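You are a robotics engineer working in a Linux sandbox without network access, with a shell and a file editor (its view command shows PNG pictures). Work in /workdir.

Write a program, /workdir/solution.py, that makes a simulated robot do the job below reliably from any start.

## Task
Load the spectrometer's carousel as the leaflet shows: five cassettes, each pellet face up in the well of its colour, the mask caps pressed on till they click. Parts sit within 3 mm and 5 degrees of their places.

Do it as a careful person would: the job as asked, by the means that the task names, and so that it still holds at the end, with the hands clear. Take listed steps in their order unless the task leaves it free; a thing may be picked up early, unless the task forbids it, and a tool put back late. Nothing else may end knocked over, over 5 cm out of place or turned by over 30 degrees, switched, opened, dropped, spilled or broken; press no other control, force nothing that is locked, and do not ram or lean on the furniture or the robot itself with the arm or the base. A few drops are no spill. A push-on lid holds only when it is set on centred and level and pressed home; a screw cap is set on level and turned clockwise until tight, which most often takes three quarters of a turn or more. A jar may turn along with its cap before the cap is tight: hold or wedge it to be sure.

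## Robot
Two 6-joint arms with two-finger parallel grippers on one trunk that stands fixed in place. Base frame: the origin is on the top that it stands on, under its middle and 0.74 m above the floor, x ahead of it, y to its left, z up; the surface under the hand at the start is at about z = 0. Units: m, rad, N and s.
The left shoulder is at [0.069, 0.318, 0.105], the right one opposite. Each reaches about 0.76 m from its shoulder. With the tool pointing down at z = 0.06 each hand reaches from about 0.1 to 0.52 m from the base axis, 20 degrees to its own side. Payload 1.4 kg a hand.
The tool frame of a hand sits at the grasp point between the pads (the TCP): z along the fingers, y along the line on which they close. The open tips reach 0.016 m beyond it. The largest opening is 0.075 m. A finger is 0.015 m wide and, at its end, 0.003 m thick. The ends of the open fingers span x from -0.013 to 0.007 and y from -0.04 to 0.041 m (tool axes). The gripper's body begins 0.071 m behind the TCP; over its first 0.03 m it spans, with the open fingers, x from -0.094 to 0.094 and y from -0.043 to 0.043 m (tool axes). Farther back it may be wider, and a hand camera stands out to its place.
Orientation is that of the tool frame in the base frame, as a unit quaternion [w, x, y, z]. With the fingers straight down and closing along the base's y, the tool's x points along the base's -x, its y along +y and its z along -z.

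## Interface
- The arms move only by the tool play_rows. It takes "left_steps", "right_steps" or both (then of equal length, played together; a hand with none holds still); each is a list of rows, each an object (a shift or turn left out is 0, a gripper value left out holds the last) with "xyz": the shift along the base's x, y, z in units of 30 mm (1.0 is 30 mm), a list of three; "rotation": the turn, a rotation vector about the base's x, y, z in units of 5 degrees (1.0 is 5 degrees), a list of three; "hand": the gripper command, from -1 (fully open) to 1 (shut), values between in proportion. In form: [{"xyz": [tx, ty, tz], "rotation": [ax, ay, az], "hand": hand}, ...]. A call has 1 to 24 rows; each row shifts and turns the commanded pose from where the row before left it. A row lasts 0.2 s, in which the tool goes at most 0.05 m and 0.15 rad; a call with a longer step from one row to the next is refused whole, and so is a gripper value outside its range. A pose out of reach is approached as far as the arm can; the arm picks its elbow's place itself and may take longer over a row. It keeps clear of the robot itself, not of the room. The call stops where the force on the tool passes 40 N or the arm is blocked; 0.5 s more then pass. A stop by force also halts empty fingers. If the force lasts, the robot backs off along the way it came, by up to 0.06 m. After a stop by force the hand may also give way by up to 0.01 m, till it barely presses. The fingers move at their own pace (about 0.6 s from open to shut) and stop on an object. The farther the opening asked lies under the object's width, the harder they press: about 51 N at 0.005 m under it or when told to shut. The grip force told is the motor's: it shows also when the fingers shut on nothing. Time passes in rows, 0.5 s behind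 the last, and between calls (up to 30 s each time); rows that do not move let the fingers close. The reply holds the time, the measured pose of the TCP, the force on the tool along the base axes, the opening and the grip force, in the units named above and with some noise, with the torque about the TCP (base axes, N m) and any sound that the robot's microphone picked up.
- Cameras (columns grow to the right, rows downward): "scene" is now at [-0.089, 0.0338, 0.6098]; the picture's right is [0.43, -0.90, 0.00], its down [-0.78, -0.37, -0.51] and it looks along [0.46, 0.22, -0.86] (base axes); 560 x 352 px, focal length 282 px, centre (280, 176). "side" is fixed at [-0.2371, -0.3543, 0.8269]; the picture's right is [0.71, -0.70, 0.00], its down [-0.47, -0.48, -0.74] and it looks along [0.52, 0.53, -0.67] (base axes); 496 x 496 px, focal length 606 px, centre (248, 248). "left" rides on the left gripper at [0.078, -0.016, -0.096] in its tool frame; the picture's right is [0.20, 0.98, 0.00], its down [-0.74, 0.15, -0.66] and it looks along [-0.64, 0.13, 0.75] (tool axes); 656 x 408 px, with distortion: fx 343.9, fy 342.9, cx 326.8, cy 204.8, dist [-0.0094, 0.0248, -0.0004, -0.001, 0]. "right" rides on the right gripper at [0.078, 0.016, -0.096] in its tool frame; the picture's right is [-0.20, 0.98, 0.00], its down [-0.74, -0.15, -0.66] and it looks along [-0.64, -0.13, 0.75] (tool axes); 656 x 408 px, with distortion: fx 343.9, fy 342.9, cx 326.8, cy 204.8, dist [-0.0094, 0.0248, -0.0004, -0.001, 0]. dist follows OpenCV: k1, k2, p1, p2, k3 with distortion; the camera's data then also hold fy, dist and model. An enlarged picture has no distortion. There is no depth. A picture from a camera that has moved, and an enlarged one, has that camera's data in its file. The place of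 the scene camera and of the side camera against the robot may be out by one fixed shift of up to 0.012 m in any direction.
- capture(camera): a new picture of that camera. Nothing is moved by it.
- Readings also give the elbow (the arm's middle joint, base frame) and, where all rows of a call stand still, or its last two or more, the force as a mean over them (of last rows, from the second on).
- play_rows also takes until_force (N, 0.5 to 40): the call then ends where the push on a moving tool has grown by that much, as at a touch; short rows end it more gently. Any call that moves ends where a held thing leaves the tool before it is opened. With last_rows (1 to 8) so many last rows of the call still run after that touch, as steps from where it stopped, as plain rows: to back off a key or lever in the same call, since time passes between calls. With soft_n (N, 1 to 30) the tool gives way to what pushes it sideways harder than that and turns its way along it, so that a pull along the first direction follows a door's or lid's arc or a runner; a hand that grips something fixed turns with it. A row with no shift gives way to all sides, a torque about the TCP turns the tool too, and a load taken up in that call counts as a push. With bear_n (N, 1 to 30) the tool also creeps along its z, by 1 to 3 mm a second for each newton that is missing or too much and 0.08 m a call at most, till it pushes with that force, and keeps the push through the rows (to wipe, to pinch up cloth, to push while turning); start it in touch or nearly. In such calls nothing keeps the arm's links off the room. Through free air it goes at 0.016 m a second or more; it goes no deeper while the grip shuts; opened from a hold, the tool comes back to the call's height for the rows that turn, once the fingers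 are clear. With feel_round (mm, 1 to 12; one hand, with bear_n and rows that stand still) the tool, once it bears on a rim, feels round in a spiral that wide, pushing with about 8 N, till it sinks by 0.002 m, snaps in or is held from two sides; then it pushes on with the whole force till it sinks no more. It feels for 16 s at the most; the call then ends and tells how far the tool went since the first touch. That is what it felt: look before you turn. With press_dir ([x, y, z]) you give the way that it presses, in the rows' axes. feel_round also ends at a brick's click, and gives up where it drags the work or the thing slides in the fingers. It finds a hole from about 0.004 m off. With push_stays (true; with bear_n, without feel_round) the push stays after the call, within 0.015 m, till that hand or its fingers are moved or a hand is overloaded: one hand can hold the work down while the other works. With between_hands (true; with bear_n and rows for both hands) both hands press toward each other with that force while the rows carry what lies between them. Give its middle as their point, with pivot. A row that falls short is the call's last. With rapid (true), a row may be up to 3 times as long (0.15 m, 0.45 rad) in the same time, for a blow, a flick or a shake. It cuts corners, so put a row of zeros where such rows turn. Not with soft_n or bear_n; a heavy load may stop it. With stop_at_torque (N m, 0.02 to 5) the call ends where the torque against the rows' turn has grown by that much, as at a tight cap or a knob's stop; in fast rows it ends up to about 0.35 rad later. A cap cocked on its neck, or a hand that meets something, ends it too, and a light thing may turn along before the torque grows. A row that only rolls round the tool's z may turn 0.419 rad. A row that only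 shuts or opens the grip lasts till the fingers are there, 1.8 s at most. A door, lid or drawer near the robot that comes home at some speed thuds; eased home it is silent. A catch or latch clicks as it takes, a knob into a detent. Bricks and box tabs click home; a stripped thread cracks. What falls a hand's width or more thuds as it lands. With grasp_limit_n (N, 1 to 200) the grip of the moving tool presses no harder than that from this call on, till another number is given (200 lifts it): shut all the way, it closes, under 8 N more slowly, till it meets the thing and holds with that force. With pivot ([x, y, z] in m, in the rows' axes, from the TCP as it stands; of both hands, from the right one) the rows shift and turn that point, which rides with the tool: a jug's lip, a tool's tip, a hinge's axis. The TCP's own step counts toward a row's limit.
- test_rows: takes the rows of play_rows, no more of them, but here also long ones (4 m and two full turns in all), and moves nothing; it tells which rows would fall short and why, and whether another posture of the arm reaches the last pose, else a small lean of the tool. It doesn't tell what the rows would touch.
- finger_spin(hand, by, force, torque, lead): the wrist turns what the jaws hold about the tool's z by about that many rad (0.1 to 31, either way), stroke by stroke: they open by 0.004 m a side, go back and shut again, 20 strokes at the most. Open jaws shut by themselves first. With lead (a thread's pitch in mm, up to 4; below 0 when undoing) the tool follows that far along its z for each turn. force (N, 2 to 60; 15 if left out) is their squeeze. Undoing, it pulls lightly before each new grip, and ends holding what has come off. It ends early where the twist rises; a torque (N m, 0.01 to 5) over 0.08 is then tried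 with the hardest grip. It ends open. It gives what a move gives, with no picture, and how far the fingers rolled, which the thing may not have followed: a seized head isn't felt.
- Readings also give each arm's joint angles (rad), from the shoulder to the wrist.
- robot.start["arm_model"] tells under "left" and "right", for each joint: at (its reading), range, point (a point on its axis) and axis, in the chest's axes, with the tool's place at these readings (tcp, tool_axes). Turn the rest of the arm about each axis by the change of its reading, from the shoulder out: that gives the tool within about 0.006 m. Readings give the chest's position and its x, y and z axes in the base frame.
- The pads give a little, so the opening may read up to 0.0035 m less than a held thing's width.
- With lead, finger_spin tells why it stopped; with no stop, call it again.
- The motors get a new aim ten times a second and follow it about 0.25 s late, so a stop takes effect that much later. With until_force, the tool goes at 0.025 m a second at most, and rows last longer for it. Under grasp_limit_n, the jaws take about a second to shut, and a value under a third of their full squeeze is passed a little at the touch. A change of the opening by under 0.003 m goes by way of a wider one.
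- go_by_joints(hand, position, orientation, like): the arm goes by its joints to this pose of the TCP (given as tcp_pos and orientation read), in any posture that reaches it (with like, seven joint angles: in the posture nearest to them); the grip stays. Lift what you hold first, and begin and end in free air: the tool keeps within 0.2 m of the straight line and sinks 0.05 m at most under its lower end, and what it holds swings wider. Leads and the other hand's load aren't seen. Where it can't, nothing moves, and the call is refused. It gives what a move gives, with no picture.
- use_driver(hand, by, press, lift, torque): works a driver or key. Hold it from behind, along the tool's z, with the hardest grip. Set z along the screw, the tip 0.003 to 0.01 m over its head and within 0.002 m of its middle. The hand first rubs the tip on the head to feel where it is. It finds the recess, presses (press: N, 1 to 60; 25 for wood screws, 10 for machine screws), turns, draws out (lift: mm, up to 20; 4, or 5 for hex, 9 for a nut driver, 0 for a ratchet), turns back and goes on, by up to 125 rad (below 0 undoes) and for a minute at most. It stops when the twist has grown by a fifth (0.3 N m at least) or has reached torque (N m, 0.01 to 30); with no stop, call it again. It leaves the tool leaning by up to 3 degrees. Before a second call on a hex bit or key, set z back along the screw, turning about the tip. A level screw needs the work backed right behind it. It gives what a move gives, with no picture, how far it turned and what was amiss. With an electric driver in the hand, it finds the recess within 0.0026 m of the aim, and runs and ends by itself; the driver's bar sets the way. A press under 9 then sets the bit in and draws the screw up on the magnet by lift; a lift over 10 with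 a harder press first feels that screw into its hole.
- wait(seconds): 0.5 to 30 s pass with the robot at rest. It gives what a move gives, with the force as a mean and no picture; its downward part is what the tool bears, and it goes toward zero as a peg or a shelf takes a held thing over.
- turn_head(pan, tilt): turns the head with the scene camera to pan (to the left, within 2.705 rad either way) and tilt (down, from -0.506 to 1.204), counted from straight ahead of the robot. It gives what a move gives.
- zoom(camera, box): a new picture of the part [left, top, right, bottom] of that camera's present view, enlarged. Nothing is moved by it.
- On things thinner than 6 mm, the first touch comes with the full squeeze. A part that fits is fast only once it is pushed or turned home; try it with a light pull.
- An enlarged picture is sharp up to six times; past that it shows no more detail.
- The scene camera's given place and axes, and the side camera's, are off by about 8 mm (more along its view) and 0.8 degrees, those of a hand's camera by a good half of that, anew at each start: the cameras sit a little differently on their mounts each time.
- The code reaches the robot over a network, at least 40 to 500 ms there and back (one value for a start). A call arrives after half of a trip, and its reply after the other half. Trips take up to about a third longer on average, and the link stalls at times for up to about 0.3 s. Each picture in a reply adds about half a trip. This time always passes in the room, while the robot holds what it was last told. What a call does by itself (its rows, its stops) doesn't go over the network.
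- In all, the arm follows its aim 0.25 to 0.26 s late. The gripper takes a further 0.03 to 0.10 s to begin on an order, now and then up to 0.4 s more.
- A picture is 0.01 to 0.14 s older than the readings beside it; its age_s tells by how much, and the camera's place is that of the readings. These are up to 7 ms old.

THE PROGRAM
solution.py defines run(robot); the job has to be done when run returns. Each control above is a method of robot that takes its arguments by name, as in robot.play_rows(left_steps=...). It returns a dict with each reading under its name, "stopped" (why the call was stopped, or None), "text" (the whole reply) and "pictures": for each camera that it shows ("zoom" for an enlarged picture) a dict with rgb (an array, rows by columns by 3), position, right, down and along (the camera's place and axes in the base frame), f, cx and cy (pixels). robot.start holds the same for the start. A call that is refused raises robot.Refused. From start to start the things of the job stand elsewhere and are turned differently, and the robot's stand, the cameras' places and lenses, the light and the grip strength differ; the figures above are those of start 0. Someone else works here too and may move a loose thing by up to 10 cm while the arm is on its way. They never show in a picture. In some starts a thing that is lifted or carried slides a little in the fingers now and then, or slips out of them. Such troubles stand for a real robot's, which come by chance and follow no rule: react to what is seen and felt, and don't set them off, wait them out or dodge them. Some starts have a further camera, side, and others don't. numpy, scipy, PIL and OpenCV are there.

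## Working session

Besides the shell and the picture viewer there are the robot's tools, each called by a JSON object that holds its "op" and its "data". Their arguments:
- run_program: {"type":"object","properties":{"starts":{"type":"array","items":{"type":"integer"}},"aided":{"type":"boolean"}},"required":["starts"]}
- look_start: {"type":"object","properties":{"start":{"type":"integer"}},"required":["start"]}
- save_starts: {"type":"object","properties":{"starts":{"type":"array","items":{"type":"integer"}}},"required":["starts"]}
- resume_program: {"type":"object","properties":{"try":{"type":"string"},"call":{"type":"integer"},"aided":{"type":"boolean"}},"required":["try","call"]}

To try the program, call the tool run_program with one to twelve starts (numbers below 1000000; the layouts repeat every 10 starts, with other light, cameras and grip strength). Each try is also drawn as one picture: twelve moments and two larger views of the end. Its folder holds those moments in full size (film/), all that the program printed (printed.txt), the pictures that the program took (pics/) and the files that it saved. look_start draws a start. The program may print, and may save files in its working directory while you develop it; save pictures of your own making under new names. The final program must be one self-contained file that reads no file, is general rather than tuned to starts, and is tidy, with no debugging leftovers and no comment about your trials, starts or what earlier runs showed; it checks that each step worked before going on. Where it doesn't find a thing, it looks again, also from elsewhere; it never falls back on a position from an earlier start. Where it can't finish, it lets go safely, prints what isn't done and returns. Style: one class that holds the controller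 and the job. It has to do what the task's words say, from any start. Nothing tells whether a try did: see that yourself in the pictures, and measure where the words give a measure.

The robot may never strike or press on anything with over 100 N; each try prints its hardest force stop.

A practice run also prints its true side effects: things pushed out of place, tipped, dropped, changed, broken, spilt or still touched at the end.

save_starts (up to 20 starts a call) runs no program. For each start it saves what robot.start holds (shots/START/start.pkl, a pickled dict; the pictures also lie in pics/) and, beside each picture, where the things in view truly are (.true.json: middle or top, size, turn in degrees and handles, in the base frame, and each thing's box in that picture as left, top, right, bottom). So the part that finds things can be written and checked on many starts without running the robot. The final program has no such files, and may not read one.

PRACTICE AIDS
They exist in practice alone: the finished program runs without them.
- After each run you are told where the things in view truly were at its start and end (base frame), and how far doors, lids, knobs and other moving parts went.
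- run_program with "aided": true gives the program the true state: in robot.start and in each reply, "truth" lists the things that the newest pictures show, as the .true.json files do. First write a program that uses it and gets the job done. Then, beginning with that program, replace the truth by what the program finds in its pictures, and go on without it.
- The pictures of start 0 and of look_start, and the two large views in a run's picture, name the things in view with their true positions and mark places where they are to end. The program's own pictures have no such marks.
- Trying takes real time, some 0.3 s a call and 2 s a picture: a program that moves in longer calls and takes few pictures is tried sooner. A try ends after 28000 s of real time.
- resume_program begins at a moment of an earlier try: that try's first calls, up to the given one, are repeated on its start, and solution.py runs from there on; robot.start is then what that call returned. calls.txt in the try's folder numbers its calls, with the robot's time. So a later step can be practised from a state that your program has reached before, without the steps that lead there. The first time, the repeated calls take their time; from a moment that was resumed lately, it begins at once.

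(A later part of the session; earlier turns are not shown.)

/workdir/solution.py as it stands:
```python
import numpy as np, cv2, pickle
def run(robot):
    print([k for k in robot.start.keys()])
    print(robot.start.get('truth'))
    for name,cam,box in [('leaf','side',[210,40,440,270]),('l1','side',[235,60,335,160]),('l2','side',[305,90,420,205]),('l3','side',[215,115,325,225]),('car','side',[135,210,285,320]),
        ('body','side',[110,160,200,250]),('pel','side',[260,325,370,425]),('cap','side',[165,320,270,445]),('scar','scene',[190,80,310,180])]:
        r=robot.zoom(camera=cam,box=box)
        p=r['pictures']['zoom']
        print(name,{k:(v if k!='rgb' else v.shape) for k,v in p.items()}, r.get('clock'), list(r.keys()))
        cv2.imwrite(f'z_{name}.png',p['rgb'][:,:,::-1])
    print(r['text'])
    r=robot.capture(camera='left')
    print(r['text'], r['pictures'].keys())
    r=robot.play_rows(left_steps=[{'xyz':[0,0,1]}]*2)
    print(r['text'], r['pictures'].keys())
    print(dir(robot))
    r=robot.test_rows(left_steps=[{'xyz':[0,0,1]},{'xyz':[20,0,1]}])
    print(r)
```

```bash
cd /workdir; ls -R runs/002_start0; cut -c1-700 runs/002_start0/printed.txt; cat runs/002_start0/calls.txt
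```

```text
runs/002_start0:
calls.txt
film
film.png
pics
printed.txt
solution.py
z_body.png
z_cap.png
z_car.png
z_l1.png
z_l2.png
z_l3.png
z_leaf.png
z_pel.png
z_scar.png

runs/002_start0/film:
00_0s.png
01_0s.png
02_0s.png
03_0s.png
04_0s.png
05_0s.png
06_3s.png
07_3s.png
08_3s.png
09_3s.png
10_3s.png
11_3s.png

runs/002_start0/pics:
000_left.json
000_left.png
000_right.json
000_right.png
000_scene.json
000_scene.png
000_side.json
000_side.png
001_zoom.json
001_zoom.png
002_zoom.json
002_zoom.png
003_zoom.json
003_zoom.png
004_zoom.json
004_zoom.png
005_zoom.json
005_zoom.png
006_zoom.json
006_zoom.png
007_zoom.json
007_zoom.png
008_zoom.json
008_zoom.png
009_zoom.json
009_zoom.png
010_left.json
010_left.png
['stopped', 'text', 'clock', 'left_tcp_pos', 'left_orientation', 'left_ft_force', 'left_torque', 'left_opening', 'left_finger_force', 'left_joint angles', 'left_elbow', 'right_tcp_pos', 'right_orientation', 'right_ft_force', 'right_torque', 'right_opening', 'right_finger_force', 'right_joint angles', 'right_elbow', 'chest position', 'chest axes', 'head pan, tilt', 'truth', 'pictures', 'arm_model']
[{'name': 'cassette body', 'centre': [0.195, 0.449, 0.016], 'size': [0.052, 0.052, 0.032], 'yaw': 84.0, 'tilt': 0, 'foot_top_z': [0.0, 0.032]}, {'name': 'pellet support', 'centre': [0.309, 0.548, 0.02], 'size': [0.039, 0.039, 0.039], 'yaw': -110.0, 'tilt': 0, 'foot_top_z': [0.0, 0.039]}, {'name': 'red ore pellet', 'centre': [0.114, 0.092, 0.006], 'size': [0.032, 0.032, 0.011], 'yaw': -127.0, 'tilt': 0, 'foot_top_z': [0.0, 0.011]}, {'name': 'cassette body', 'centre': [0.311, 0.653, 0.016], 'size': [0.052, 0.052, 0.032], 'yaw': -99.0, 'tilt': 0, 'foot_top_z': [0.0, 0.032]}, {'name': 'pellet support', 'centre': [0.454, 0.652, 0.02], 'size': [0.039, 0.039, 0.039], 'yaw': -24.0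, 'tilt': 0, 'foot_
leaf {'position': array([-0.2371, -0.3543,  0.8269]), 'right': array([ 0.7114, -0.7028,  0.    ]), 'down': array([-0.4711, -0.4768, -0.7421]), 'along': array([ 0.5215,  0.5279, -0.6703]), 'f': 1307.7, 'cx': 81.9, 'cy': 448.6, 'age_s': 0.026, 'rgb': (496, 496, 3)} None ['stopped', 'text', '2.16 times; it has an f, cx and cy of its own', 'truth', 'pictures']
l1 {'position': array([-0.2371, -0.3543,  0.8269]), 'right': array([ 0.7114, -0.7028,  0.    ]), 'down': array([-0.4711, -0.4768, -0.7421]), 'along': array([ 0.5215,  0.5279, -0.6703]), 'f': 3007.8, 'cx': 64.5, 'cy': 932.5, 'age_s': 0.039, 'rgb': (496, 496, 3)} None ['stopped', 'text', '4.96 times; it has an f, cx and cy of its own', 'truth', 'pictures']
l2 {'position': array([-0.2371, -0.3543,  0.8269]), 'right': array([ 0.7114, -0.7028,  0.    ]), 'down': array([-0.4711, -0.4768, -0.7421]), 'along': array([ 0.5215,  0.5279, -0.6703]), 'f': 2615.5, 'cx': -245.8, 'cy': 681.5, 'age_s': 0.042, 'rgb': (496, 496, 3)} None ['stopped', 'text', '4.31 times; it has an f, cx and cy of its own', 'truth', 'pictures']
l3 {'position': array([-0.2371, -0.3543,  0.8269]), 'right': array([ 0.7114, -0.7028,  0.    ]), 'down': array([-0.4711, -0.4768, -0.7421]), 'along': array([ 0.5215,  0.5279, -0.6703]), 'f': 2734.4, 'cx': 148.8, 'cy': 599.7, 'age_s': 0.021, 'rgb': (496, 496, 3)} None ['stopped', 'text', '4.51 times; it has an f, cx and cy of its own', 'truth', 'pictures']
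car {'position': array([-0.2371, -0.3543,  0.8269]), 'right': array([ 0.7114, -0.7028,  0.    ]), 'down': array([-0.4711, -0.4768, -0.7421]), 'along': array([ 0.5215,  0.5279, -0.6703]), 'f': 2005.2, 'cx': 373.7, 'cy': 191.8, 'age_s': 0.033, 'rgb': (496, 496, 3)} None ['stopped', 'text', '3.31 times; it has an f, cx and cy of its own', 'truth', 'pictures']
body {'position': array([-0.2371, -0.3543,  0.8269]), 'right': array([ 0.7114, -0.7028,  0.    ]), 'down': array([-0.4711, -0.4768, -0.7421]), 'along': array([ 0.5215,  0.5279, -0.6703]), 'f': 3342.0, 'cx': 760.5, 'cy': 485.0, 'age_s': 0.026, 'rgb': (496, 496, 3)} None ['stopped', 'text', '5.51 times; it has an f, cx and cy of its own', 'truth', 'pictures']
pel {'position': array([-0.2371, -0.3543,  0.8269]), 'right': array([ 0.7114, -0.7028,  0.    ]), 'down': array([-0.4711, -0.4768, -0.7421]), 'along': array([ 0.5215,  0.5279, -0.6703]), 'f': 2734.4, 'cx': -54.1, 'cy': -324.7, 'age_s': 0.029, 'rgb': (496, 496, 3)} None ['stopped', 'text', '4.51 times; it has an f, cx and cy of its own', 'truth', 'pictures']
cap {'position': array([-0.2371, -0.3543,  0.8269]), 'right': array([ 0.7114, -0.7028,  0.    ]), 'down': array([-0.4711, -0.4768, -0.7421]), 'along': array([ 0.5215,  0.5279, -0.6703]), 'f': 2406.2, 'cx': 369.0, 'cy': -285.7, 'age_s': 0.021, 'rgb': (496, 496, 3)} None ['stopped', 'text', '3.97 times; it has an f, cx and cy of its own', 'truth', 'pictures']
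scar {'position': array([-0.089 ,  0.0338,  0.6098]), 'right': array([ 0.4305, -0.9026,  0.    ]), 'down': array([-0.7775, -0.3709, -0.5079]), 'along': array([ 0.4584,  0.2187, -0.8614]), 'f': 990.9, 'cx': 385.6, 'cy': 337.9, 'age_s': 0.044, 'rgb': (352, 560, 3)} None ['stopped', 'text', '3.52 times; it has an f, cx and cy of its own', 'truth', 'pictures']
3.52 times; it has an f, cx and cy of its own
taken dict_keys(['left'])
clock: 3.0
left_tcp_pos: [0.1866, 0.6289, 0.1572]
left_orientation: [-0.001, -0.009, 1.0, 0.009]
left_ft_force: [-3.9, -4.6, -3.7]
left_torque: [0.12, -0.07, 0.02]
left_opening: 0.0752
left_finger_force: 0.0
left_joint angles: [-1.089, 0.389, 0.0, 1.23, 1.508, 1.58, -1.072]
left_elbow: [0.1142, 0.4067, 0.3487]
left hand out of reach, approached as far as the arm can: row 2 (row 2: joint 4 at its end (1 is at the shoulder); short by 0.007 m and 0.0 rad)
right_tcp_pos: [0.3982, -0.295, 0.1212]
right_orientation: [-0.01, -0.01, 1.0, 0.007]
right_ft_force: [0.2, 0.0, -0.4]
right_torque: [-0.03, -0.01, 0.0]
right_opening: 0.0748
right_finger_force: 0.0
right_joint angles: [0.009, 0.452, 0.0, 1.288, 1.421, 1.557, -0.012]
right_elbow: [0.1963, -0.2987, 0.3412]
left joints allow a turn about the tool's z of: [0.873, -0.175]
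chest position: [-0.0, 0.0002, 0.1048]
chest axes: [[1.0, 0.0, 0.0], [0.0, 1.0, 0.0], [0.0, 0.0, 1.0]]
head pan, tilt: [0.445, 1.038] dict_keys([])
['Refused', '__class__', '__delattr__', '__dict__', '__dir__', '__doc__', '__eq__', '__firstlineno__', '__format__', '__ge__', '__getattr__', '__getattribute__', '__getstate__', '__gt__', '__hash__', '__init__', '__init_subclass__', '__le__', '__lt__', '__module__', '__ne__', '__new__', '__reduce__', '__reduce_ex__', '__repr__', '__setattr__', '__sizeof__', '__static_attributes__', '__str__', '__subclasshook__', '__weakref__', '_answer', '_n', 'start']
{'stopped': None, 'text': 'left hand would fall short: row 1, 2 (row 1: joint 4 at its end (1 is at the shoulder); short by 0.03 m and 0.0 rad; no clear posture reaches the last pose from here)', 'left hand would fall short': 'row 1, 2 (row 1: joint 4 at its end (1 is at the shoulder); short by 0.03 m and 0.0 rad; no clear posture reaches the last pose from here)', 'truth': [{'name': 'cassette body', 'centre': [0.195, 0.449, 0.016], 'size': [0.052, 0.052, 0.032], 'yaw': 84.0, 'tilt': 0, 'foot_top_z': [0.0, 0.032]}, {'name': 'pellet support', 'centre': [0.309, 0.548, 0.02], 'size': [0.039, 0.039, 0.039], 'yaw': -110.0, 'tilt': 0, 'foot_top_z': [0.0, 0.039]}, {'name': 'red ore pellet', 'centre
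1 0.3 s zoom
2 0.5 s zoom
3 0.7 s zoom
4 0.9 s zoom
5 1.0 s zoom
6 1.2 s zoom
7 1.4 s zoom
8 1.5 s zoom
9 1.7 s zoom
10 1.9 s capture
11 3.0 s play_rows
12 3.1 s test_rows
```

```bash
cd /workdir/runs/002_start0; python3 -c "
import cv2, numpy as np
L=[cv2.imread(f'z_{n}.png') for n in ['leaf','l1','l2','l3','car','body','pel','cap']]
M=np.vstack([np.hstack(L[:4]),np.hstack(L[4:])])
cv2.imwrite('/workdir/m.png',M)
"
```

```text
(no output)
```

View /workdir/m.png

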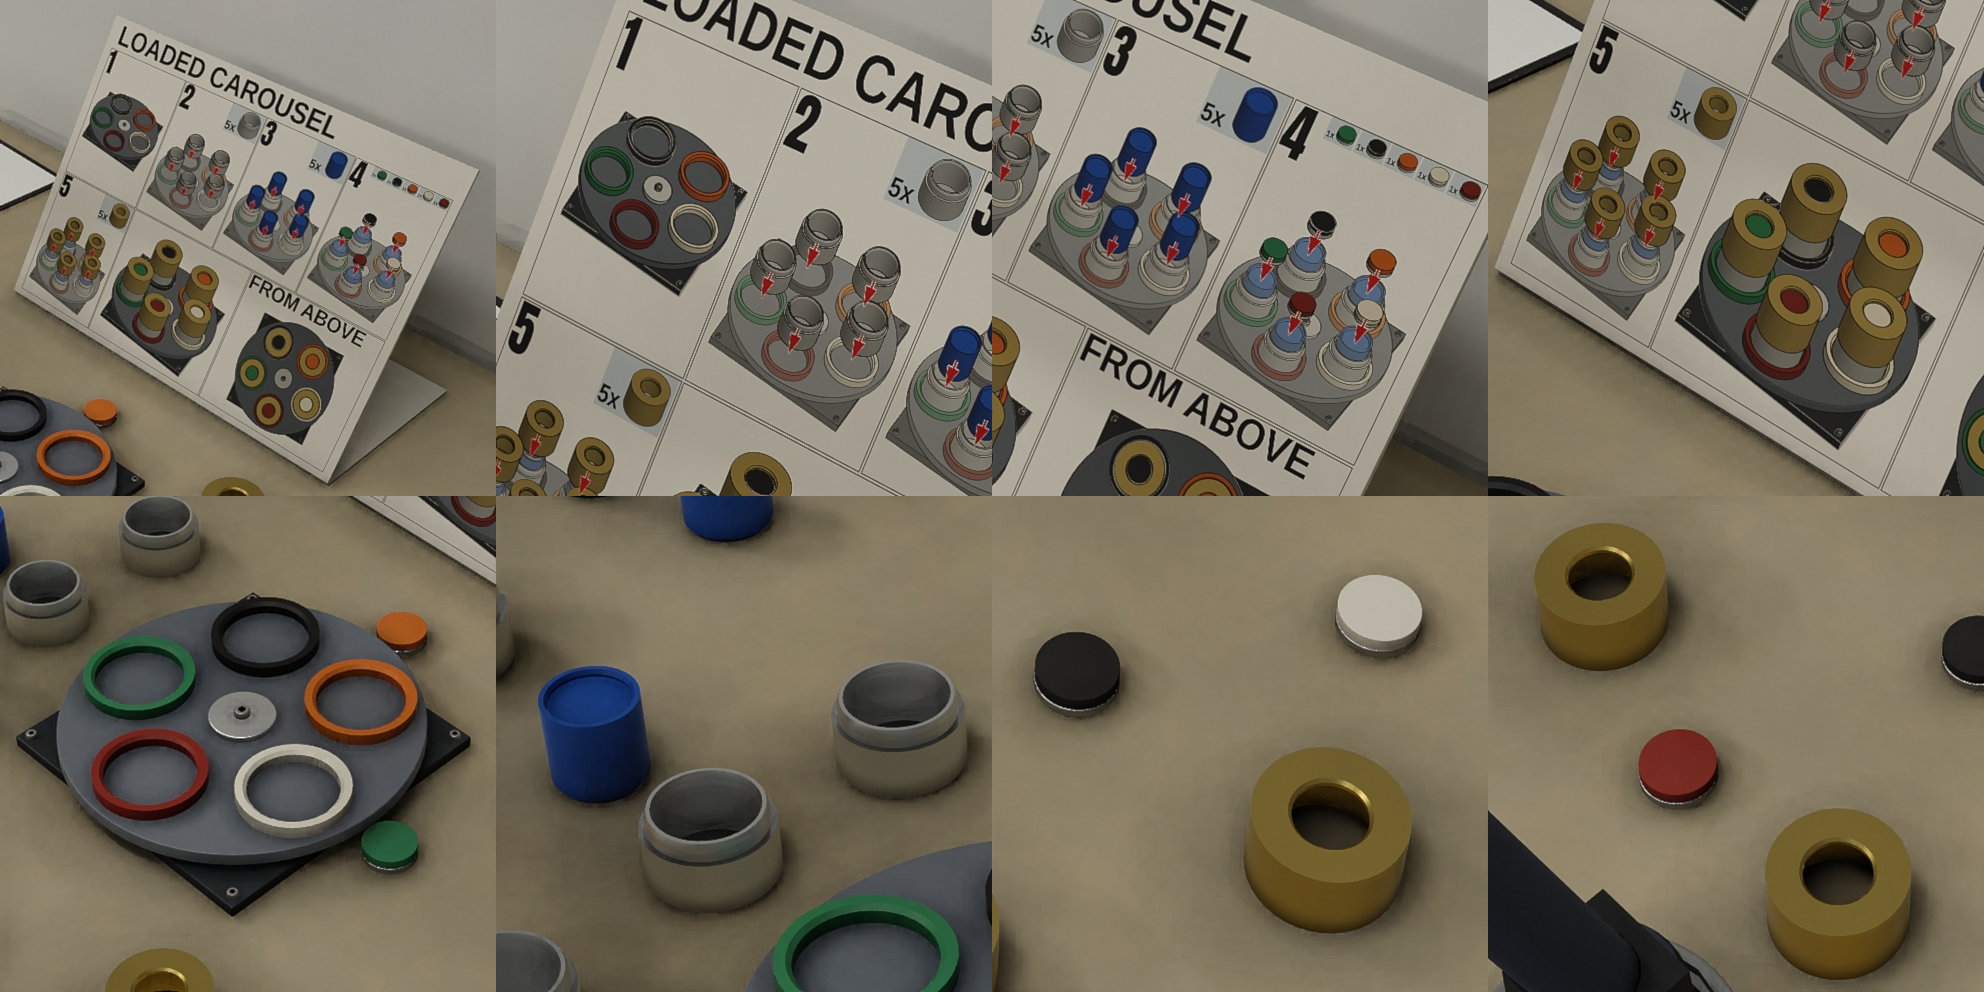

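View /workdir/runs/002_start0/film.png

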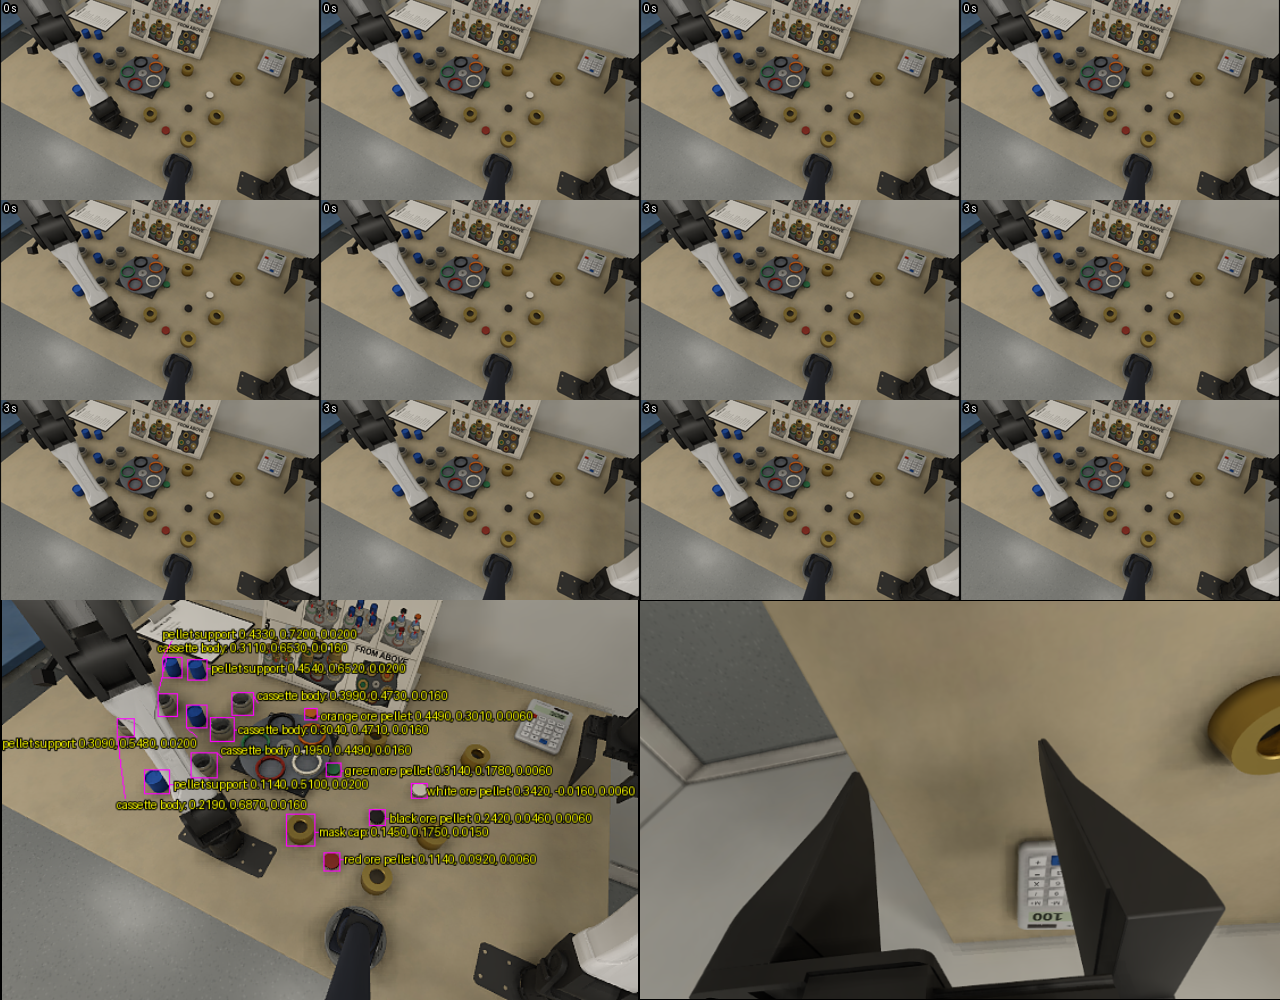

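```bash
cd /workdir; python3 -c "
import json,pickle,numpy as np,glob
for s in range(20):
    d=pickle.load(open(f'shots/{s}/start.pkl','rb'))
    T={}
    for f in glob.glob(f'shots/{s}/pics/*.true.json'):
        for t in json.load(open(f))['things']:
            T[(t['name'],tuple(t['centre']))]=t
    sc=d['pictures']['scene']
    print(s,list(d['pictures']),'L',d['left_tcp_pos'],'R',d['right_tcp_pos'],d['head pan, tilt'],sc['position'],sc['f'],sc['rgb'].shape, d['pictures']['left']['f'],d['pictures']['left']['rgb'].shape, d['chest position'])
    if s<11:
      print('   ',d['arm_model']['left']['point'][0],d['arm_model']['right']['point'][0])
      print('   ',[(k[0].replace('cassette ','').replace('pellet support','sup').replace(' ore pellet',''),k[1][:2],t['size'][0],t['tilt']) for k,t in sorted(T.items())])
"; python3 -c "import matplotlib; print(matplotlib.__version__)"; pip list 2>/dev/null
```

```text
0 ['scene', 'right', 'left', 'side'] L [0.1865, 0.6283, 0.1062] R [0.3981, -0.2952, 0.1212] [0.445, 1.038] [-0.089   0.0338  0.6098] 281.5 (352, 560, 3) 343.9 (408, 656, 3) [-0.0, 0.0002, 0.1048]
    [0.06, 0.3, -0.0409] [0.06, -0.3, -0.0409]
    [('black', (0.242, 0.046), 0.032, 0), ('body', (0.195, 0.449), 0.052, 0), ('body', (0.219, 0.687), 0.052, 0), ('body', (0.304, 0.471), 0.052, 0), ('body', (0.311, 0.653), 0.052, 0), ('body', (0.399, 0.473), 0.052, 0), ('green', (0.314, 0.178), 0.032, 0), ('mask cap', (0.145, 0.175), 0.055, 0), ('orange', (0.449, 0.301), 0.032, 0), ('sup', (0.114, 0.51), 0.039, 0), ('sup', (0.281, 0.769), 0.039, 0), ('sup', (0.309, 0.548), 0.039, 0), ('sup', (0.433, 0.72), 0.039, 0), ('sup', (0.454, 0.652), 0.039, 0), ('red', (0.114, 0.092), 0.032, 0), ('white', (0.342, -0.016), 0.032, 0)]
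1 ['scene', 'right', 'left', 'side'] L [0.3981, 0.2933, 0.1126] R [0.3985, -0.2936, 0.1207] [0.187, 0.972] [-0.0775  0.0156  0.6152] 244.9 (352, 560, 3) 343.9 (408, 656, 3) [-0.0001, 0.0001, 0.1052]
    [0.06, 0.3, -0.0409] [0.06, -0.3, -0.0409]
    [('black', (0.318, 0.093), 0.032, 0), ('body', (0.451, 0.387), 0.052, 0), ('body', (0.504, 0.316), 0.052, 0), ('body', (0.608, 0.398), 0.052, 0), ('body', (0.652, 0.47), 0.052, 0), ('body', (0.82, 0.413), 0.052, 0), ('green', (0.337, -0.19), 0.032, 0), ('mask cap', (0.301, 0.243), 0.055, 0), ('orange', (0.237, 0.076), 0.032, 0), ('sup', (0.513, 0.569), 0.039, 0), ('sup', (0.591, 0.275), 0.039, 0), ('sup', (0.612, 0.2), 0.039, 0), ('sup', (0.709, 0.351), 0.039, 0), ('sup', (0.788, 0.568), 0.039, 0), ('red', (0.134, -0.252), 0.032, 0), ('white', (0.106, -0.053), 0.032, 0)]
2 ['scene', 'right', 'left', 'side'] L [0.3973, 0.2939, 0.1168] R [0.3069, -0.2939, 0.1249] [0.255, 0.963] [-0.0779  0.0213  0.616 ] 278.7 (352, 560, 3) 343.9 (408, 656, 3) [0.0002, -0.0, 0.105]
    [0.06, 0.3, -0.0409] [0.06, -0.3, -0.0409]
    [('black', (0.298, -0.096), 0.032, 0), ('body', (0.327, 0.395), 0.052, 0), ('body', (0.491, 0.39), 0.052, 0), ('body', (0.586, 0.338), 0.052, 0), ('body', (0.629, 0.494), 0.052, 0), ('body', (0.691, 0.564), 0.052, 0), ('green', (0.347, 0.118), 0.032, 0), ('mask cap', (0.29, 0.261), 0.055, 0), ('orange', (0.316, -0.218), 0.032, 0), ('sup', (0.58, 0.156), 0.039, 0), ('sup', (0.673, 0.416), 0.039, 0), ('sup', (0.713, 0.303), 0.039, 0), ('sup', (0.733, 0.472), 0.039, 0), ('sup', (0.822, 0.387), 0.039, 0), ('red', (0.04, 0.082), 0.032, 0), ('white', (0.206, 0.106), 0.032, 0)]
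3 ['scene', 'right', 'left', 'side'] L [0.3982, 0.2925, 0.12] R [0.3975, -0.2923, 0.113] [0.482, 1.117] [-0.0964  0.0333  0.6038] 259.2 (352, 560, 3) 343.9 (408, 656, 3) [0.0002, -0.0001, 0.105]
    [0.06, 0.3, -0.0409] [0.06, -0.3, -0.0409]
    [('black', (0.282, 0.038), 0.032, 0), ('body', (0.135, 0.606), 0.052, 0), ('body', (0.194, 0.365), 0.052, 0), ('body', (0.304, 0.731), 0.052, 0), ('body', (0.417, 0.676), 0.052, 0), ('body', (0.448, 0.783), 0.052, 0), ('green', (0.416, -0.116), 0.032, 0), ('mask cap', (0.133, -0.086), 0.055, 0), ('orange', (0.259, 0.141), 0.032, 0), ('sup', (0.161, 0.725), 0.039, 0), ('sup', (0.223, 0.591), 0.039, 0), ('sup', (0.265, 0.518), 0.039, 0), ('sup', (0.441, 0.525), 0.039, 0), ('sup', (0.455, 0.345), 0.039, 0), ('red', (0.422, -0.185), 0.032, 0), ('white', (0.218, -0.112), 0.032, 0)]
4 ['scene', 'right', 'left', 'side'] L [0.3984, 0.2936, 0.1277] R [0.3067, -0.2937, 0.1331] [0.066, 1.18] [-0.0941  0.0044  0.5995] 232.6 (352, 560, 3) 343.9 (408, 656, 3) [-0.0, -0.0001, 0.105]
    [0.06, 0.3, -0.0409] [0.06, -0.3, -0.0409]
    [('black', (-0.117, -0.034), 0.032, 0), ('body', (0.212, 0.292), 0.052, 0), ('body', (0.406, 0.008), 0.052, 0), ('body', (0.41, 0.365), 0.052, 0), ('body', (0.487, 0.138), 0.052, 0), ('body', (0.743, 0.47), 0.052, 0), ('green', (0.065, 0.113), 0.032, 0), ('mask cap', (0.179, -0.216), 0.055, 0), ('orange', (0.369, -0.151), 0.032, 0), ('sup', (0.424, 0.515), 0.039, 0), ('sup', (0.51, 0.416), 0.039, 0), ('sup', (0.515, 0.247), 0.039, 0), ('sup', (0.673, 0.582), 0.039, 0), ('sup', (0.674, 0.412), 0.039, 0), ('red', (0.069, -0.05), 0.032, 0), ('white', (0.199, 0.202), 0.032, 0)]
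5 ['scene', 'right', 'left', 'side'] L [0.3983, 0.2935, 0.1125] R [0.3984, -0.2937, 0.1213] [-0.187, 1.056] [-0.0842 -0.0143  0.6084] 251.9 (352, 560, 3) 343.9 (408, 656, 3) [0.0001, 0.0001, 0.1051]
    [0.06, 0.3, -0.0409] [0.06, -0.3, -0.0409]
    [('black', (0.566, -0.515), 0.032, 0), ('body', (-0.042, 0.202), 0.052, 0), ('body', (0.04, -0.109), 0.052, 0), ('body', (0.182, -0.217), 0.052, 0), ('body', (0.28, -0.021), 0.052, 0), ('body', (0.401, 0.018), 0.052, 0), ('green', (0.602, -0.23), 0.032, 0), ('mask cap', (0.634, -0.311), 0.055, 0), ('orange', (0.754, -0.403), 0.032, 0), ('sup', (0.101, -0.068), 0.039, 0), ('sup', (0.156, 0.025), 0.039, 0), ('sup', (0.19, 0.096), 0.039, 0), ('sup', (0.261, 0.077), 0.039, 0), ('sup', (0.277, 0.194), 0.039, 0), ('red', (0.503, -0.113), 0.032, 0), ('white', (0.53, -0.179), 0.032, 0)]
6 ['scene', 'right', 'left', 'side'] L [0.2015, 0.626, 0.1076] R [0.3878, -0.2166, 0.1237] [0.206, 1.134] [-0.0913  0.0144  0.6027] 290.2 (352, 560, 3) 343.9 (408, 656, 3) [0.0002, 0.0001, 0.105]
    [0.06, 0.3, -0.0409] [0.06, -0.3, -0.0409]
    [('black', (0.117, 0.352), 0.032, 0), ('body', (0.273, 0.176), 0.052, 0), ('body', (0.28, 0.402), 0.052, 0), ('body', (0.442, 0.401), 0.052, 0), ('body', (0.499, 0.228), 0.052, 0), ('body', (0.634, 0.678), 0.052, 0), ('green', (0.166, 0.136), 0.032, 0), ('mask cap', (-0.035, -0.105), 0.055, 0), ('orange', (0.434, 0.145), 0.032, 0), ('sup', (0.442, 0.566), 0.039, 0), ('sup', (0.575, 0.374), 0.039, 0), ('sup', (0.629, 0.491), 0.039, 0), ('sup', (0.674, 0.576), 0.039, 0), ('sup', (0.675, 0.379), 0.039, 0), ('red', (0.074, 0.163), 0.032, 0), ('white', (0.242, -0.14), 0.032, 0)]
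7 ['scene', 'right', 'left', 'side'] L [0.1877, 0.6308, 0.109] R [0.306, -0.2942, 0.124] [0.082, 1.126] [-0.0892  0.0058  0.6033] 218.7 (352, 560, 3) 343.9 (408, 656, 3) [-0.0001, 0.0, 0.105]
    [0.06, 0.3, -0.0409] [0.06, -0.3, -0.0409]
    [('black', (0.222, -0.153), 0.032, 0), ('body', (0.231, 0.319), 0.052, 0), ('body', (0.343, 0.43), 0.052, 0), ('body', (0.606, 0.481), 0.052, 0), ('body', (0.662, 0.31), 0.052, 0), ('body', (0.77, 0.451), 0.052, 0), ('green', (-0.121, 0.007), 0.032, 0), ('mask cap', (0.226, 0.115), 0.055, 0), ('orange', (0.016, 0.149), 0.032, 0), ('sup', (0.448, 0.366), 0.039, 0), ('sup', (0.513, 0.445), 0.039, 0), ('sup', (0.561, 0.395), 0.039, 0), ('sup', (0.572, 0.297), 0.039, 0), ('sup', (0.719, 0.526), 0.039, 0), ('red', (0.132, -0.046), 0.032, 0), ('white', (0.328, 0.016), 0.032, 0)]
8 ['scene', 'right', 'left', 'side'] L [0.1852, 0.6248, 0.0902] R [0.3061, -0.2946, 0.1244] [0.131, 0.89] [-0.0705  0.0118  0.6223] 216.7 (352, 560, 3) 343.9 (408, 656, 3) [-0.0001, -0.0, 0.105]
    [0.06, 0.3, -0.0409] [0.06, -0.3, -0.0409]
    [('black', (0.262, -0.22), 0.032, 0), ('body', (0.316, 0.47), 0.052, 0), ('body', (0.44, 0.466), 0.052, 0), ('body', (0.499, 0.392), 0.052, 0), ('body', (0.641, 0.25), 0.052, 0), ('body', (0.758, 0.478), 0.052, 0), ('green', (0.089, -0.054), 0.032, 0), ('mask cap', (0.242, 0.085), 0.055, 0), ('orange', (0.157, 0.138), 0.032, 0), ('sup', (0.234, 0.33), 0.039, 0), ('sup', (0.414, 0.33), 0.039, 0), ('sup', (0.517, 0.226), 0.039, 0), ('sup', (0.63, 0.521), 0.039, 0), ('sup', (0.631, 0.419), 0.039, 0), ('red', (0.309, -0.166), 0.032, 0), ('white', (0.554, 0.163), 0.032, 0)]
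9 ['scene', 'right', 'left', 'side'] L [0.3977, 0.2931, 0.1138] R [0.3984, -0.2939, 0.1214] [-0.237, 0.937] [-0.0756 -0.0204  0.6182] 271.0 (352, 560, 3) 343.9 (408, 656, 3) [-0.0001, 0.0001, 0.1049]
    [0.06, 0.3, -0.0409] [0.06, -0.3, -0.0409]
    [('black', (0.434, -0.505), 0.032, 0), ('body', (0.114, 0.115), 0.052, 0), ('body', (0.207, -0.1), 0.052, 0), ('body', (0.239, -0.263), 0.052, 0), ('body', (0.283, 0.084), 0.052, 0), ('body', (0.416, 0.006), 0.052, 0), ('green', (0.614, -0.217), 0.032, 0), ('mask cap', (0.536, -0.552), 0.055, 0), ('orange', (0.529, -0.29), 0.032, 0), ('sup', (0.139, 0.023), 0.039, 0), ('sup', (0.219, 0.138), 0.039, 0), ('sup', (0.297, -0.154), 0.039, 0), ('sup', (0.37, -0.086), 0.039, 0), ('sup', (0.541, -0.131), 0.039, 0), ('red', (0.678, -0.571), 0.032, 0), ('white', (0.401, -0.348), 0.032, 0)]
10 ['scene', 'right', 'left', 'side'] L [0.1864, 0.6286, 0.1062] R [0.3981, -0.2952, 0.121] [0.501, 0.99] [-0.0875  0.0397  0.6137] 278.9 (352, 560, 3) 343.9 (408, 656, 3) [0.0001, -0.0001, 0.1049]
    [0.06, 0.3, -0.0409] [0.06, -0.3, -0.0409]
    [('black', (0.242, 0.046), 0.032, 0), ('body', (0.195, 0.449), 0.052, 0), ('body', (0.219, 0.687), 0.052, 0), ('body', (0.304, 0.471), 0.052, 0), ('body', (0.311, 0.653), 0.052, 0), ('body', (0.399, 0.473), 0.052, 0), ('green', (0.314, 0.178), 0.032, 0), ('mask cap', (0.145, 0.175), 0.055, 0), ('orange', (0.449, 0.301), 0.032, 0), ('sup', (0.114, 0.51), 0.039, 0), ('sup', (0.281, 0.769), 0.039, 0), ('sup', (0.309, 0.548), 0.039, 0), ('sup', (0.433, 0.72), 0.039, 0), ('sup', (0.454, 0.652), 0.039, 0), ('red', (0.114, 0.092), 0.032, 0), ('white', (0.342, -0.016), 0.032, 0)]
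11 ['scene', 'right', 'left', 'side'] L [0.3983, 0.2934, 0.1128] R [0.3988, -0.2936, 0.121] [0.105, 1.037] [-0.0817  0.0082  0.6099] 243.5 (352, 560, 3) 343.9 (408, 656, 3) [0.0001, -0.0, 0.1049]
12 ['scene', 'right', 'left', 'side'] L [0.3971, 0.2939, 0.1171] R [0.3068, -0.2939, 0.1249] [0.187, 0.97] [-0.0773  0.0156  0.6153] 247.5 (352, 560, 3) 343.9 (408, 656, 3) [0.0, 0.0, 0.1051]
13 ['scene', 'right', 'left', 'side'] L [0.3986, 0.2927, 0.1201] R [0.3981, -0.2925, 0.1132] [0.559, 1.066] [-0.0953  0.0404  0.6077] 269.3 (352, 560, 3) 343.9 (408, 656, 3) [0.0, 0.0001, 0.1049]
14 ['scene', 'right', 'left', 'side'] L [0.3983, 0.2937, 0.128] R [0.3068, -0.294, 0.133] [0.208, 1.133] [-0.0912  0.0145  0.6028] 254.6 (352, 560, 3) 343.9 (408, 656, 3) [0.0, 0.0002, 0.1049]
15 ['scene', 'right', 'left', 'side'] L [0.3983, 0.2934, 0.1123] R [0.3982, -0.2937, 0.1214] [-0.103, 1.077] [-0.0851 -0.0078  0.6067] 288.5 (352, 560, 3) 343.9 (408, 656, 3) [0.0, 0.0002, 0.1052]
16 ['scene', 'right', 'left', 'side'] L [0.2017, 0.6259, 0.1075] R [0.3879, -0.2166, 0.1238] [0.192, 1.15] [-0.0925  0.0132  0.6015] 243.3 (352, 560, 3) 343.9 (408, 656, 3) [-0.0001, 0.0001, 0.1049]
17 ['scene', 'right', 'left', 'side'] L [0.1874, 0.6303, 0.1088] R [0.3063, -0.2944, 0.1239] [0.127, 1.154] [-0.0921  0.0087  0.6013] 220.8 (352, 560, 3) 343.9 (408, 656, 3) [0.0, 0.0001, 0.105]
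18 ['scene', 'right', 'left', 'side'] L [0.1851, 0.6249, 0.0905] R [0.3064, -0.2946, 0.1245] [0.236, 1.0] [-0.0805  0.019   0.6128] 275.7 (352, 560, 3) 343.9 (408, 656, 3) [-0.0002, 0.0, 0.105]
19 ['scene', 'right', 'left', 'side'] L [0.3978, 0.2929, 0.1139] R [0.3985, -0.2938, 0.1216] [-0.251, 0.906] [-0.0737 -0.0222  0.6209] 213.3 (352, 560, 3) 343.9 (408, 656, 3) [0.0001, 0.0, 0.1049]Traceback (most recent call last):
  File "<string>", line 1, in <module>
    import matplotlib; print(matplotlib.__version__)
    ^^^^^^^^^^^^^^^^^
ModuleNotFoundError: No module named 'matplotlib'
```

```bash
cd /workdir; mkdir -p dev; cat > dev/kin.py <<'EOF'
import numpy as np
from scipy.spatial.transform import Rotation as Rot
def poe(model,q,chest=(0,0,0.105)):
    T=np.eye(4)
    for at,p,a,qq in zip(model['at'],model['point'],model['axis'],q):
        a=np.array(a);p=np.array(p)
        if np.linalg.norm(a)<.5: continue
        R=Rot.from_rotvec(a/np.linalg.norm(a)*(qq-at)).as_matrix()
        M=np.eye(4);M[:3,:3]=R;M[:3,3]=p-R@p
        T=T@M
    H=np.eye(4);H[:3,:3]=np.array(model['tool_axes']).T;H[:3,3]=model['tcp']
    T=T@H; T[:3,3]+=chest
    return T
if __name__=='__main__':
    import pickle
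    np.set_printoptions(precision=4,suppress=True)
    for s in [0,1,6]:
        d=pickle.load(open(f'/workdir/shots/{s}/start.pkl','rb'))
        for h in ['left','right']:
            m=d['arm_model'][h]
            q0=[0,0,0,0,0,np.pi/2,0]
            print(s,h); 
            T=np.eye(4)
            for at,p,a,qq in zip(m['at'],m['point'],m['axis'],q0):
                a=np.array(a);p=np.array(p)
                if np.linalg.norm(a)<.5: continue
                print('  ',T[:3,:3]@p+T[:3,3],T[:3,:3]@a)
                R=Rot.from_rotvec(a/np.linalg.norm(a)*(qq-at)).as_matrix()
                M=np.eye(4);M[:3,:3]=R;M[:3,3]=p-R@p
                T=T@M
            print(poe(m,q0,(0,0,0))[:3].ravel())
EOF
python3 dev/kin.py
```

```text
0 left
   [ 0.06    0.3    -0.0409] [ 0.  0. -1.]
   [0.08 0.3  0.  ] [0. 1. 0.]
   [0.08   0.2999 0.264 ] [0. 1. 0.]
   [0.02  0.3   0.509] [ 0.  1. -0.]
   [-0.0196  0.3     0.5829] [-1.  0. -0.]
   [0.0199 0.3    0.6183] [ 0.      0.0001 -1.    ]
[ 1.     -0.     -0.      0.0639  0.      1.     -0.0001  0.3    -0.
  0.0001  1.      0.7492]
0 right
   [ 0.06   -0.3    -0.0409] [0. 0. 1.]
   [ 0.08 -0.3   0.  ] [-0.  1.  0.]
   [ 0.08   -0.3     0.2641] [-0.  1. -0.]
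   [ 0.02   -0.3     0.5091] [-0.  1.  0.]
   [-0.0194 -0.3001  0.583 ] [1. 0. 0.]
   [ 0.02   -0.3     0.6184] [-0. -0.  1.]
[ 1.     -0.0001 -0.      0.0641  0.0001  1.     -0.     -0.3     0.
  0.0001  1.      0.7494]
1 left
   [ 0.06    0.3    -0.0409] [ 0.  0. -1.]
   [ 0.08  0.3  -0.  ] [-0.  1.  0.]
   [0.08   0.2999 0.264 ] [-0.  1.  0.]
   [0.02   0.3    0.5091] [-0.  1.  0.]
   [-0.0195  0.3     0.5832] [-1.     -0.      0.0002]
   [0.0199 0.3    0.6184] [-0.0002 -0.0001 -1.    ]
[ 1.     -0.      0.0002  0.064   0.      1.      0.0001  0.3    -0.0002
 -0.      1.      0.7494]
1 right
   [ 0.06   -0.3    -0.0409] [0. 0. 1.]
   [ 0.08 -0.3   0.  ] [0. 1. 0.]
   [ 0.08  -0.3    0.264] [ 0.  1. -0.]
   [ 0.02  -0.3    0.509] [ 0.  1. -0.]
   [-0.0196 -0.3     0.583 ] [ 1. -0. -0.]
   [ 0.0199 -0.3     0.6183] [-0.     -0.0001  1.    ]
[ 1.      0.0001 -0.      0.0639 -0.      1.     -0.0001 -0.2999 -0.
  0.0001  1.      0.7494]
6 left
   [ 0.06    0.3    -0.0409] [ 0.  0. -1.]
   [0.08 0.3  0.  ] [0. 1. 0.]
   [0.08   0.2999 0.2641] [ 0.  1. -0.]
   [0.0201 0.3    0.5091] [ 0.  1. -0.]
   [-0.0194  0.3     0.583 ] [-1.      0.      0.0001]
   [0.0201 0.3    0.6184] [-0.0001  0.     -1.    ]
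[ 1.      0.      0.0001  0.0642  0.      1.     -0.      0.3    -0.0002
  0.      1.      0.7493]
6 right
   [ 0.06   -0.3    -0.0409] [0. 0. 1.]
   [ 0.08 -0.3  -0.  ] [0.0001 1.     0.    ]
   [ 0.08   -0.3     0.2641] [ 0.0001  1.     -0.    ]
   [ 0.02   -0.2999  0.5091] [0.0001 1.     0.    ]
   [-0.0193 -0.3     0.5831] [ 1.     -0.0001 -0.0001]
   [ 0.0201 -0.3     0.6184] [ 0.0001 -0.0001  1.    ]
[ 1.      0.      0.0001  0.0641 -0.      1.     -0.0001 -0.3    -0.0001
  0.0001  1.      0.7494]
```

```bash
cd /workdir; cat > dev/base0.py <<'EOF'
import numpy as np, cv2, pickle
from scipy.spatial.transform import Rotation as Rot
def rx(a): c,s=np.cos(a),np.sin(a); return np.array([[1,0,0],[0,c,-s],[0,s,c]])
def ry(a): c,s=np.cos(a),np.sin(a); return np.array([[c,0,s],[0,1,0],[-s,0,c]])
def rz(a): c,s=np.cos(a),np.sin(a); return np.array([[c,-s,0],[s,c,0],[0,0,1]])
SG={'left':1,'right':-1}
LO=np.array([-2.58,-1.536,0.035,-1.536,-1.536,-2.059]);HI=np.array([2.58,2.059,3.054,1.536,1.536,2.059])
def fk(h,a):
    A=rz(a[0]); p=np.array([.06,.3*SG[h],.105])+A@[.02,0,0]
    R=A@ry(a[1]); p=p+R@[0,0,.264]
    R=R@ry(a[2]); p=p+R@[-.06,0,.245]
    R=R@ry(a[3]); p=p+R@[0,0,.074]
    R=R@rx(a[4])@rz(a[5]); return p+R@[.044,0,.1663],R
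def ik(h,p,R):
    W=p-R@[.044,0,.1663]-[.06,.3*SG[h],.105]
    az=np.arctan2(W[1],W[0]); M=rz(-az)@R
    g=-np.arcsin(np.clip(M[1,2],-1,1)); pit=np.arctan2(M[0,2],M[2,2])%(2*np.pi); roll=np.arctan2(M[1,0],M[1,1])
    if pit>5: pit-=2*np.pi
    r=np.hypot(W[0],W[1])-.02-.074*np.sin(pit); z=W[2]-.074*np.cos(pit)
    L1,L2=.264,np.hypot(.06,.245); c=(r*r+z*z-L1*L1-L2*L2)/(2*L1*L2)
    if abs(c)>1: return None
    b=np.arccos(c); q2=np.arctan2(r,z)-np.arctan2(L2*np.sin(b),L1+L2*c); q3=b+np.arctan2(.06,.245)
    a=np.array([az,q2,q3,pit-q2-q3,g,roll])
    return a if (a>=LO).all() and (a<=HI).all() else None
def canon(h,q):
    s=-SG[h]; return np.array([s*q[0],q[1],q[3],q[4],s*(q[5]-np.pi/2),s*q[6]])
def uncanon(h,a):
    s=-SG[h]; return [float(v) for v in (s*a[0],a[1],0,a[2],a[3],s*a[4]+np.pi/2,s*a[5])]
def quat(R): x,y,z,w=Rot.from_matrix(R).as_quat(); return [float(w),float(x),float(y),float(z)]
def mat(q): return Rot.from_quat([q[1],q[2],q[3],q[0]]).as_matrix()
class X:
    def __init__(s,robot):
        s.robot=robot; s.r=robot.start; s.log=[]
        s.cmd={h:s.pose(h) for h in SG}
    def pose(s,h): return np.array(s.r[h+'_tcp_pos']),mat(s.r[h+'_orientation'])
    def q(s,h): return canon(h,s.r[h+'_joint angles'])
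    def rows(s,h,poses,hand=None,**kw):
        rows=[]; p0,R0=s.cmd[h]
        for p,R in poses:
            row={'xyz':((p-p0)/.03).tolist(),'rotation':(Rot.from_matrix(R@R0.T).as_rotvec()/np.radians(5)).tolist()}
            if hand is not None: row['hand']=hand
            rows.append(row); p0,R0=p,R
        for i in range(0,len(rows),24):
            s.r=s.robot.play_rows(**{h+'_steps':rows[i:i+24]},**kw)
            if s.r['stopped']: print('STOP',s.r['stopped']); break
        s.cmd[h]=(p0,R0)
        for l in s.r['text'].split('\n'):
            if ':' not in l or not any(l.startswith(k) for k in ['clock','left_','right_','chest','head pan']): print('  |',l)
    def line(s,h,p,R=None,step=.03,hand=None,**kw):
        p0,R0=s.cmd[h]; R=R0 if R is None else R; p=np.array(p,float)
        w=Rot.from_matrix(R@R0.T).as_rotvec()
        n=int(max(1,np.ceil(np.linalg.norm(p-p0)/step),np.ceil(np.linalg.norm(w)/.12)))
        s.rows(h,[(p0+(p-p0)*t,Rot.from_rotvec(w*t).as_matrix()@R0) for t in np.arange(1,n+1)/n],hand,**kw)
    def joints(s,h,a,hand=None):
        a0=ik(h,*s.cmd[h]); a0=s.q(h) if a0 is None else a0
        n=1
        while True:
            P=[fk(h,a0+(a-a0)*t) for t in np.arange(n+1)/n]
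            if all(np.linalg.norm(u[0]-v[0])<.04 and Rot.from_matrix(u[1]@v[1].T).magnitude()<.13 for u,v in zip(P,P[1:])): break
            n+=1
        s.rows(h,P[1:],hand)
    def err(s,h):
        p,R=s.pose(h); return np.round((p-s.cmd[h][0])*1e3,1),np.round(np.degrees(Rot.from_matrix(R@s.cmd[h][1].T).as_rotvec()),2)
    def shot(s,cam,box=None,tag=''):
        r=s.robot.zoom(camera=cam,box=[int(b) for b in box]) if box is not None else s.robot.capture(camera=cam)
        pic=dict(r['pictures']['zoom' if box is not None else cam])
        s.log.append(dict(tag=tag,cam=cam,pic=pic,r={k:v for k,v in s.r.items() if k not in('pictures','text')},truth=r.get('truth'),cmd=dict(s.cmd)))
        return pic
    def save(s):
        pickle.dump(s.log,open('log.pkl','wb'))
def proj(pic,P):
    d=np.asarray(P)-pic['position']; z=d@pic['along']
    return np.stack([pic['cx']+pic['f']*(d@pic['right'])/z,pic['cy']+pic.get('fy',pic['f'])*(d@pic['down'])/z],-1)
EOF
cat > dev/e1.py <<'EOF'
def run(robot):
    x=X(robot); h='right'
    side=robot.start['pictures']['side']
    p=np.array([.36,-.02,.30])
    v=p-side['position']; v/=np.linalg.norm(v)
    for name,axis,sg in [('y',1,1),('y',1,-1),('x',0,1),('x',0,-1),('z',2,-1)]:
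        best=None
        for ang in np.arange(0,6.28,.05):
            u=np.cross(v,[0,0,1]);u/=np.linalg.norm(u); w=np.cross(v,u)
            e=np.cos(ang)*u+np.sin(ang)*w
            R=np.zeros((3,3)); R[:,axis]=sg*v; R[:,(axis+1)%3]=e; R[:,(axis+2)%3]=np.cross(sg*v,e)
            a=ik(h,p+R@[0.02,0,.08],R)
            if a is not None:
                m=min((a-LO).min(),(HI-a).min())
                if best is None or m>best[0]: best=(m,a)
        print(name,sg,best)
        if best is None or __name__=='__main__': continue
        x.joints(h,best[1]); print(x.err(h),x.q(h),x.r[h+'_ft_force'])
        c=proj(side,p)
        for hand in (-1,1):
            x.line(h,x.cmd[h][0],hand=hand); print(x.err(h),x.r[h+'_opening'])
            x.shot('side',[c[0]-110,c[1]-110,c[0]+110,c[1]+110],tag=f'{name}{sg}{hand}')
    x.joints(h,ik(h,np.array([.40,-.25,.12]),ry(np.pi-.3)),hand=-1)
    for hand in (-1,0,1):
        x.line(h,x.cmd[h][0],hand=hand); x.shot(h,tag='hand')
    print('small steps')
    for d in ([1,0,0],[-1,0,0],[0,1,0],[0,-1,0],[0,0,-1],[0,0,1]):
        for i in range(6):
            p0=x.pose(h)[0]
            x.line(h,x.cmd[h][0]+np.array(d)*.001); print(d,np.round((x.pose(h)[0]-p0)*1e3,1),x.err(h),x.r[h+'_ft_force'],x.r['clock'])
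    for d in ([1,0,0],[-1,0,0],[0,1,0],[0,-1,0],[0,0,-1],[0,0,1]):
        for i in range(2):
            p0=x.pose(h)[0]
            x.line(h,x.cmd[h][0]+np.array(d)*.02); print(d,np.round((x.pose(h)[0]-p0)*1e3,1),x.err(h),x.r[h+'_ft_force'],x.r['clock'])
        x.r=robot.wait(seconds=2); print('wait',x.err(h),x.r[h+'_ft_force'])
    x.save()
if __name__=='__main__':
    class R: start=pickle.load(open('/workdir/shots/0/start.pkl','rb'))
    try: run(R)
    except AttributeError as e: print(e)
EOF
cat dev/base0.py dev/e1.py > solution.py; python3 solution.py
```

```text
y 1 (np.float64(0.07296924884559708), array([ 0.54886734,  0.32526695,  2.02011441, -1.46303075, -1.43545135,
       -1.79864314]))
y -1 (np.float64(0.09348074332962364), array([ 0.53201838,  0.39033753,  1.80700194, -1.44251926, -1.39834852,
        1.47077439]))
x 1 (np.float64(0.11654921369963667), array([ 0.54305203,  0.26352142,  1.97313406, -1.40970546, -1.41945079,
       -0.17246624]))
x -1 None
z -1 None
type object 'R' has no attribute 'play_rows'
```

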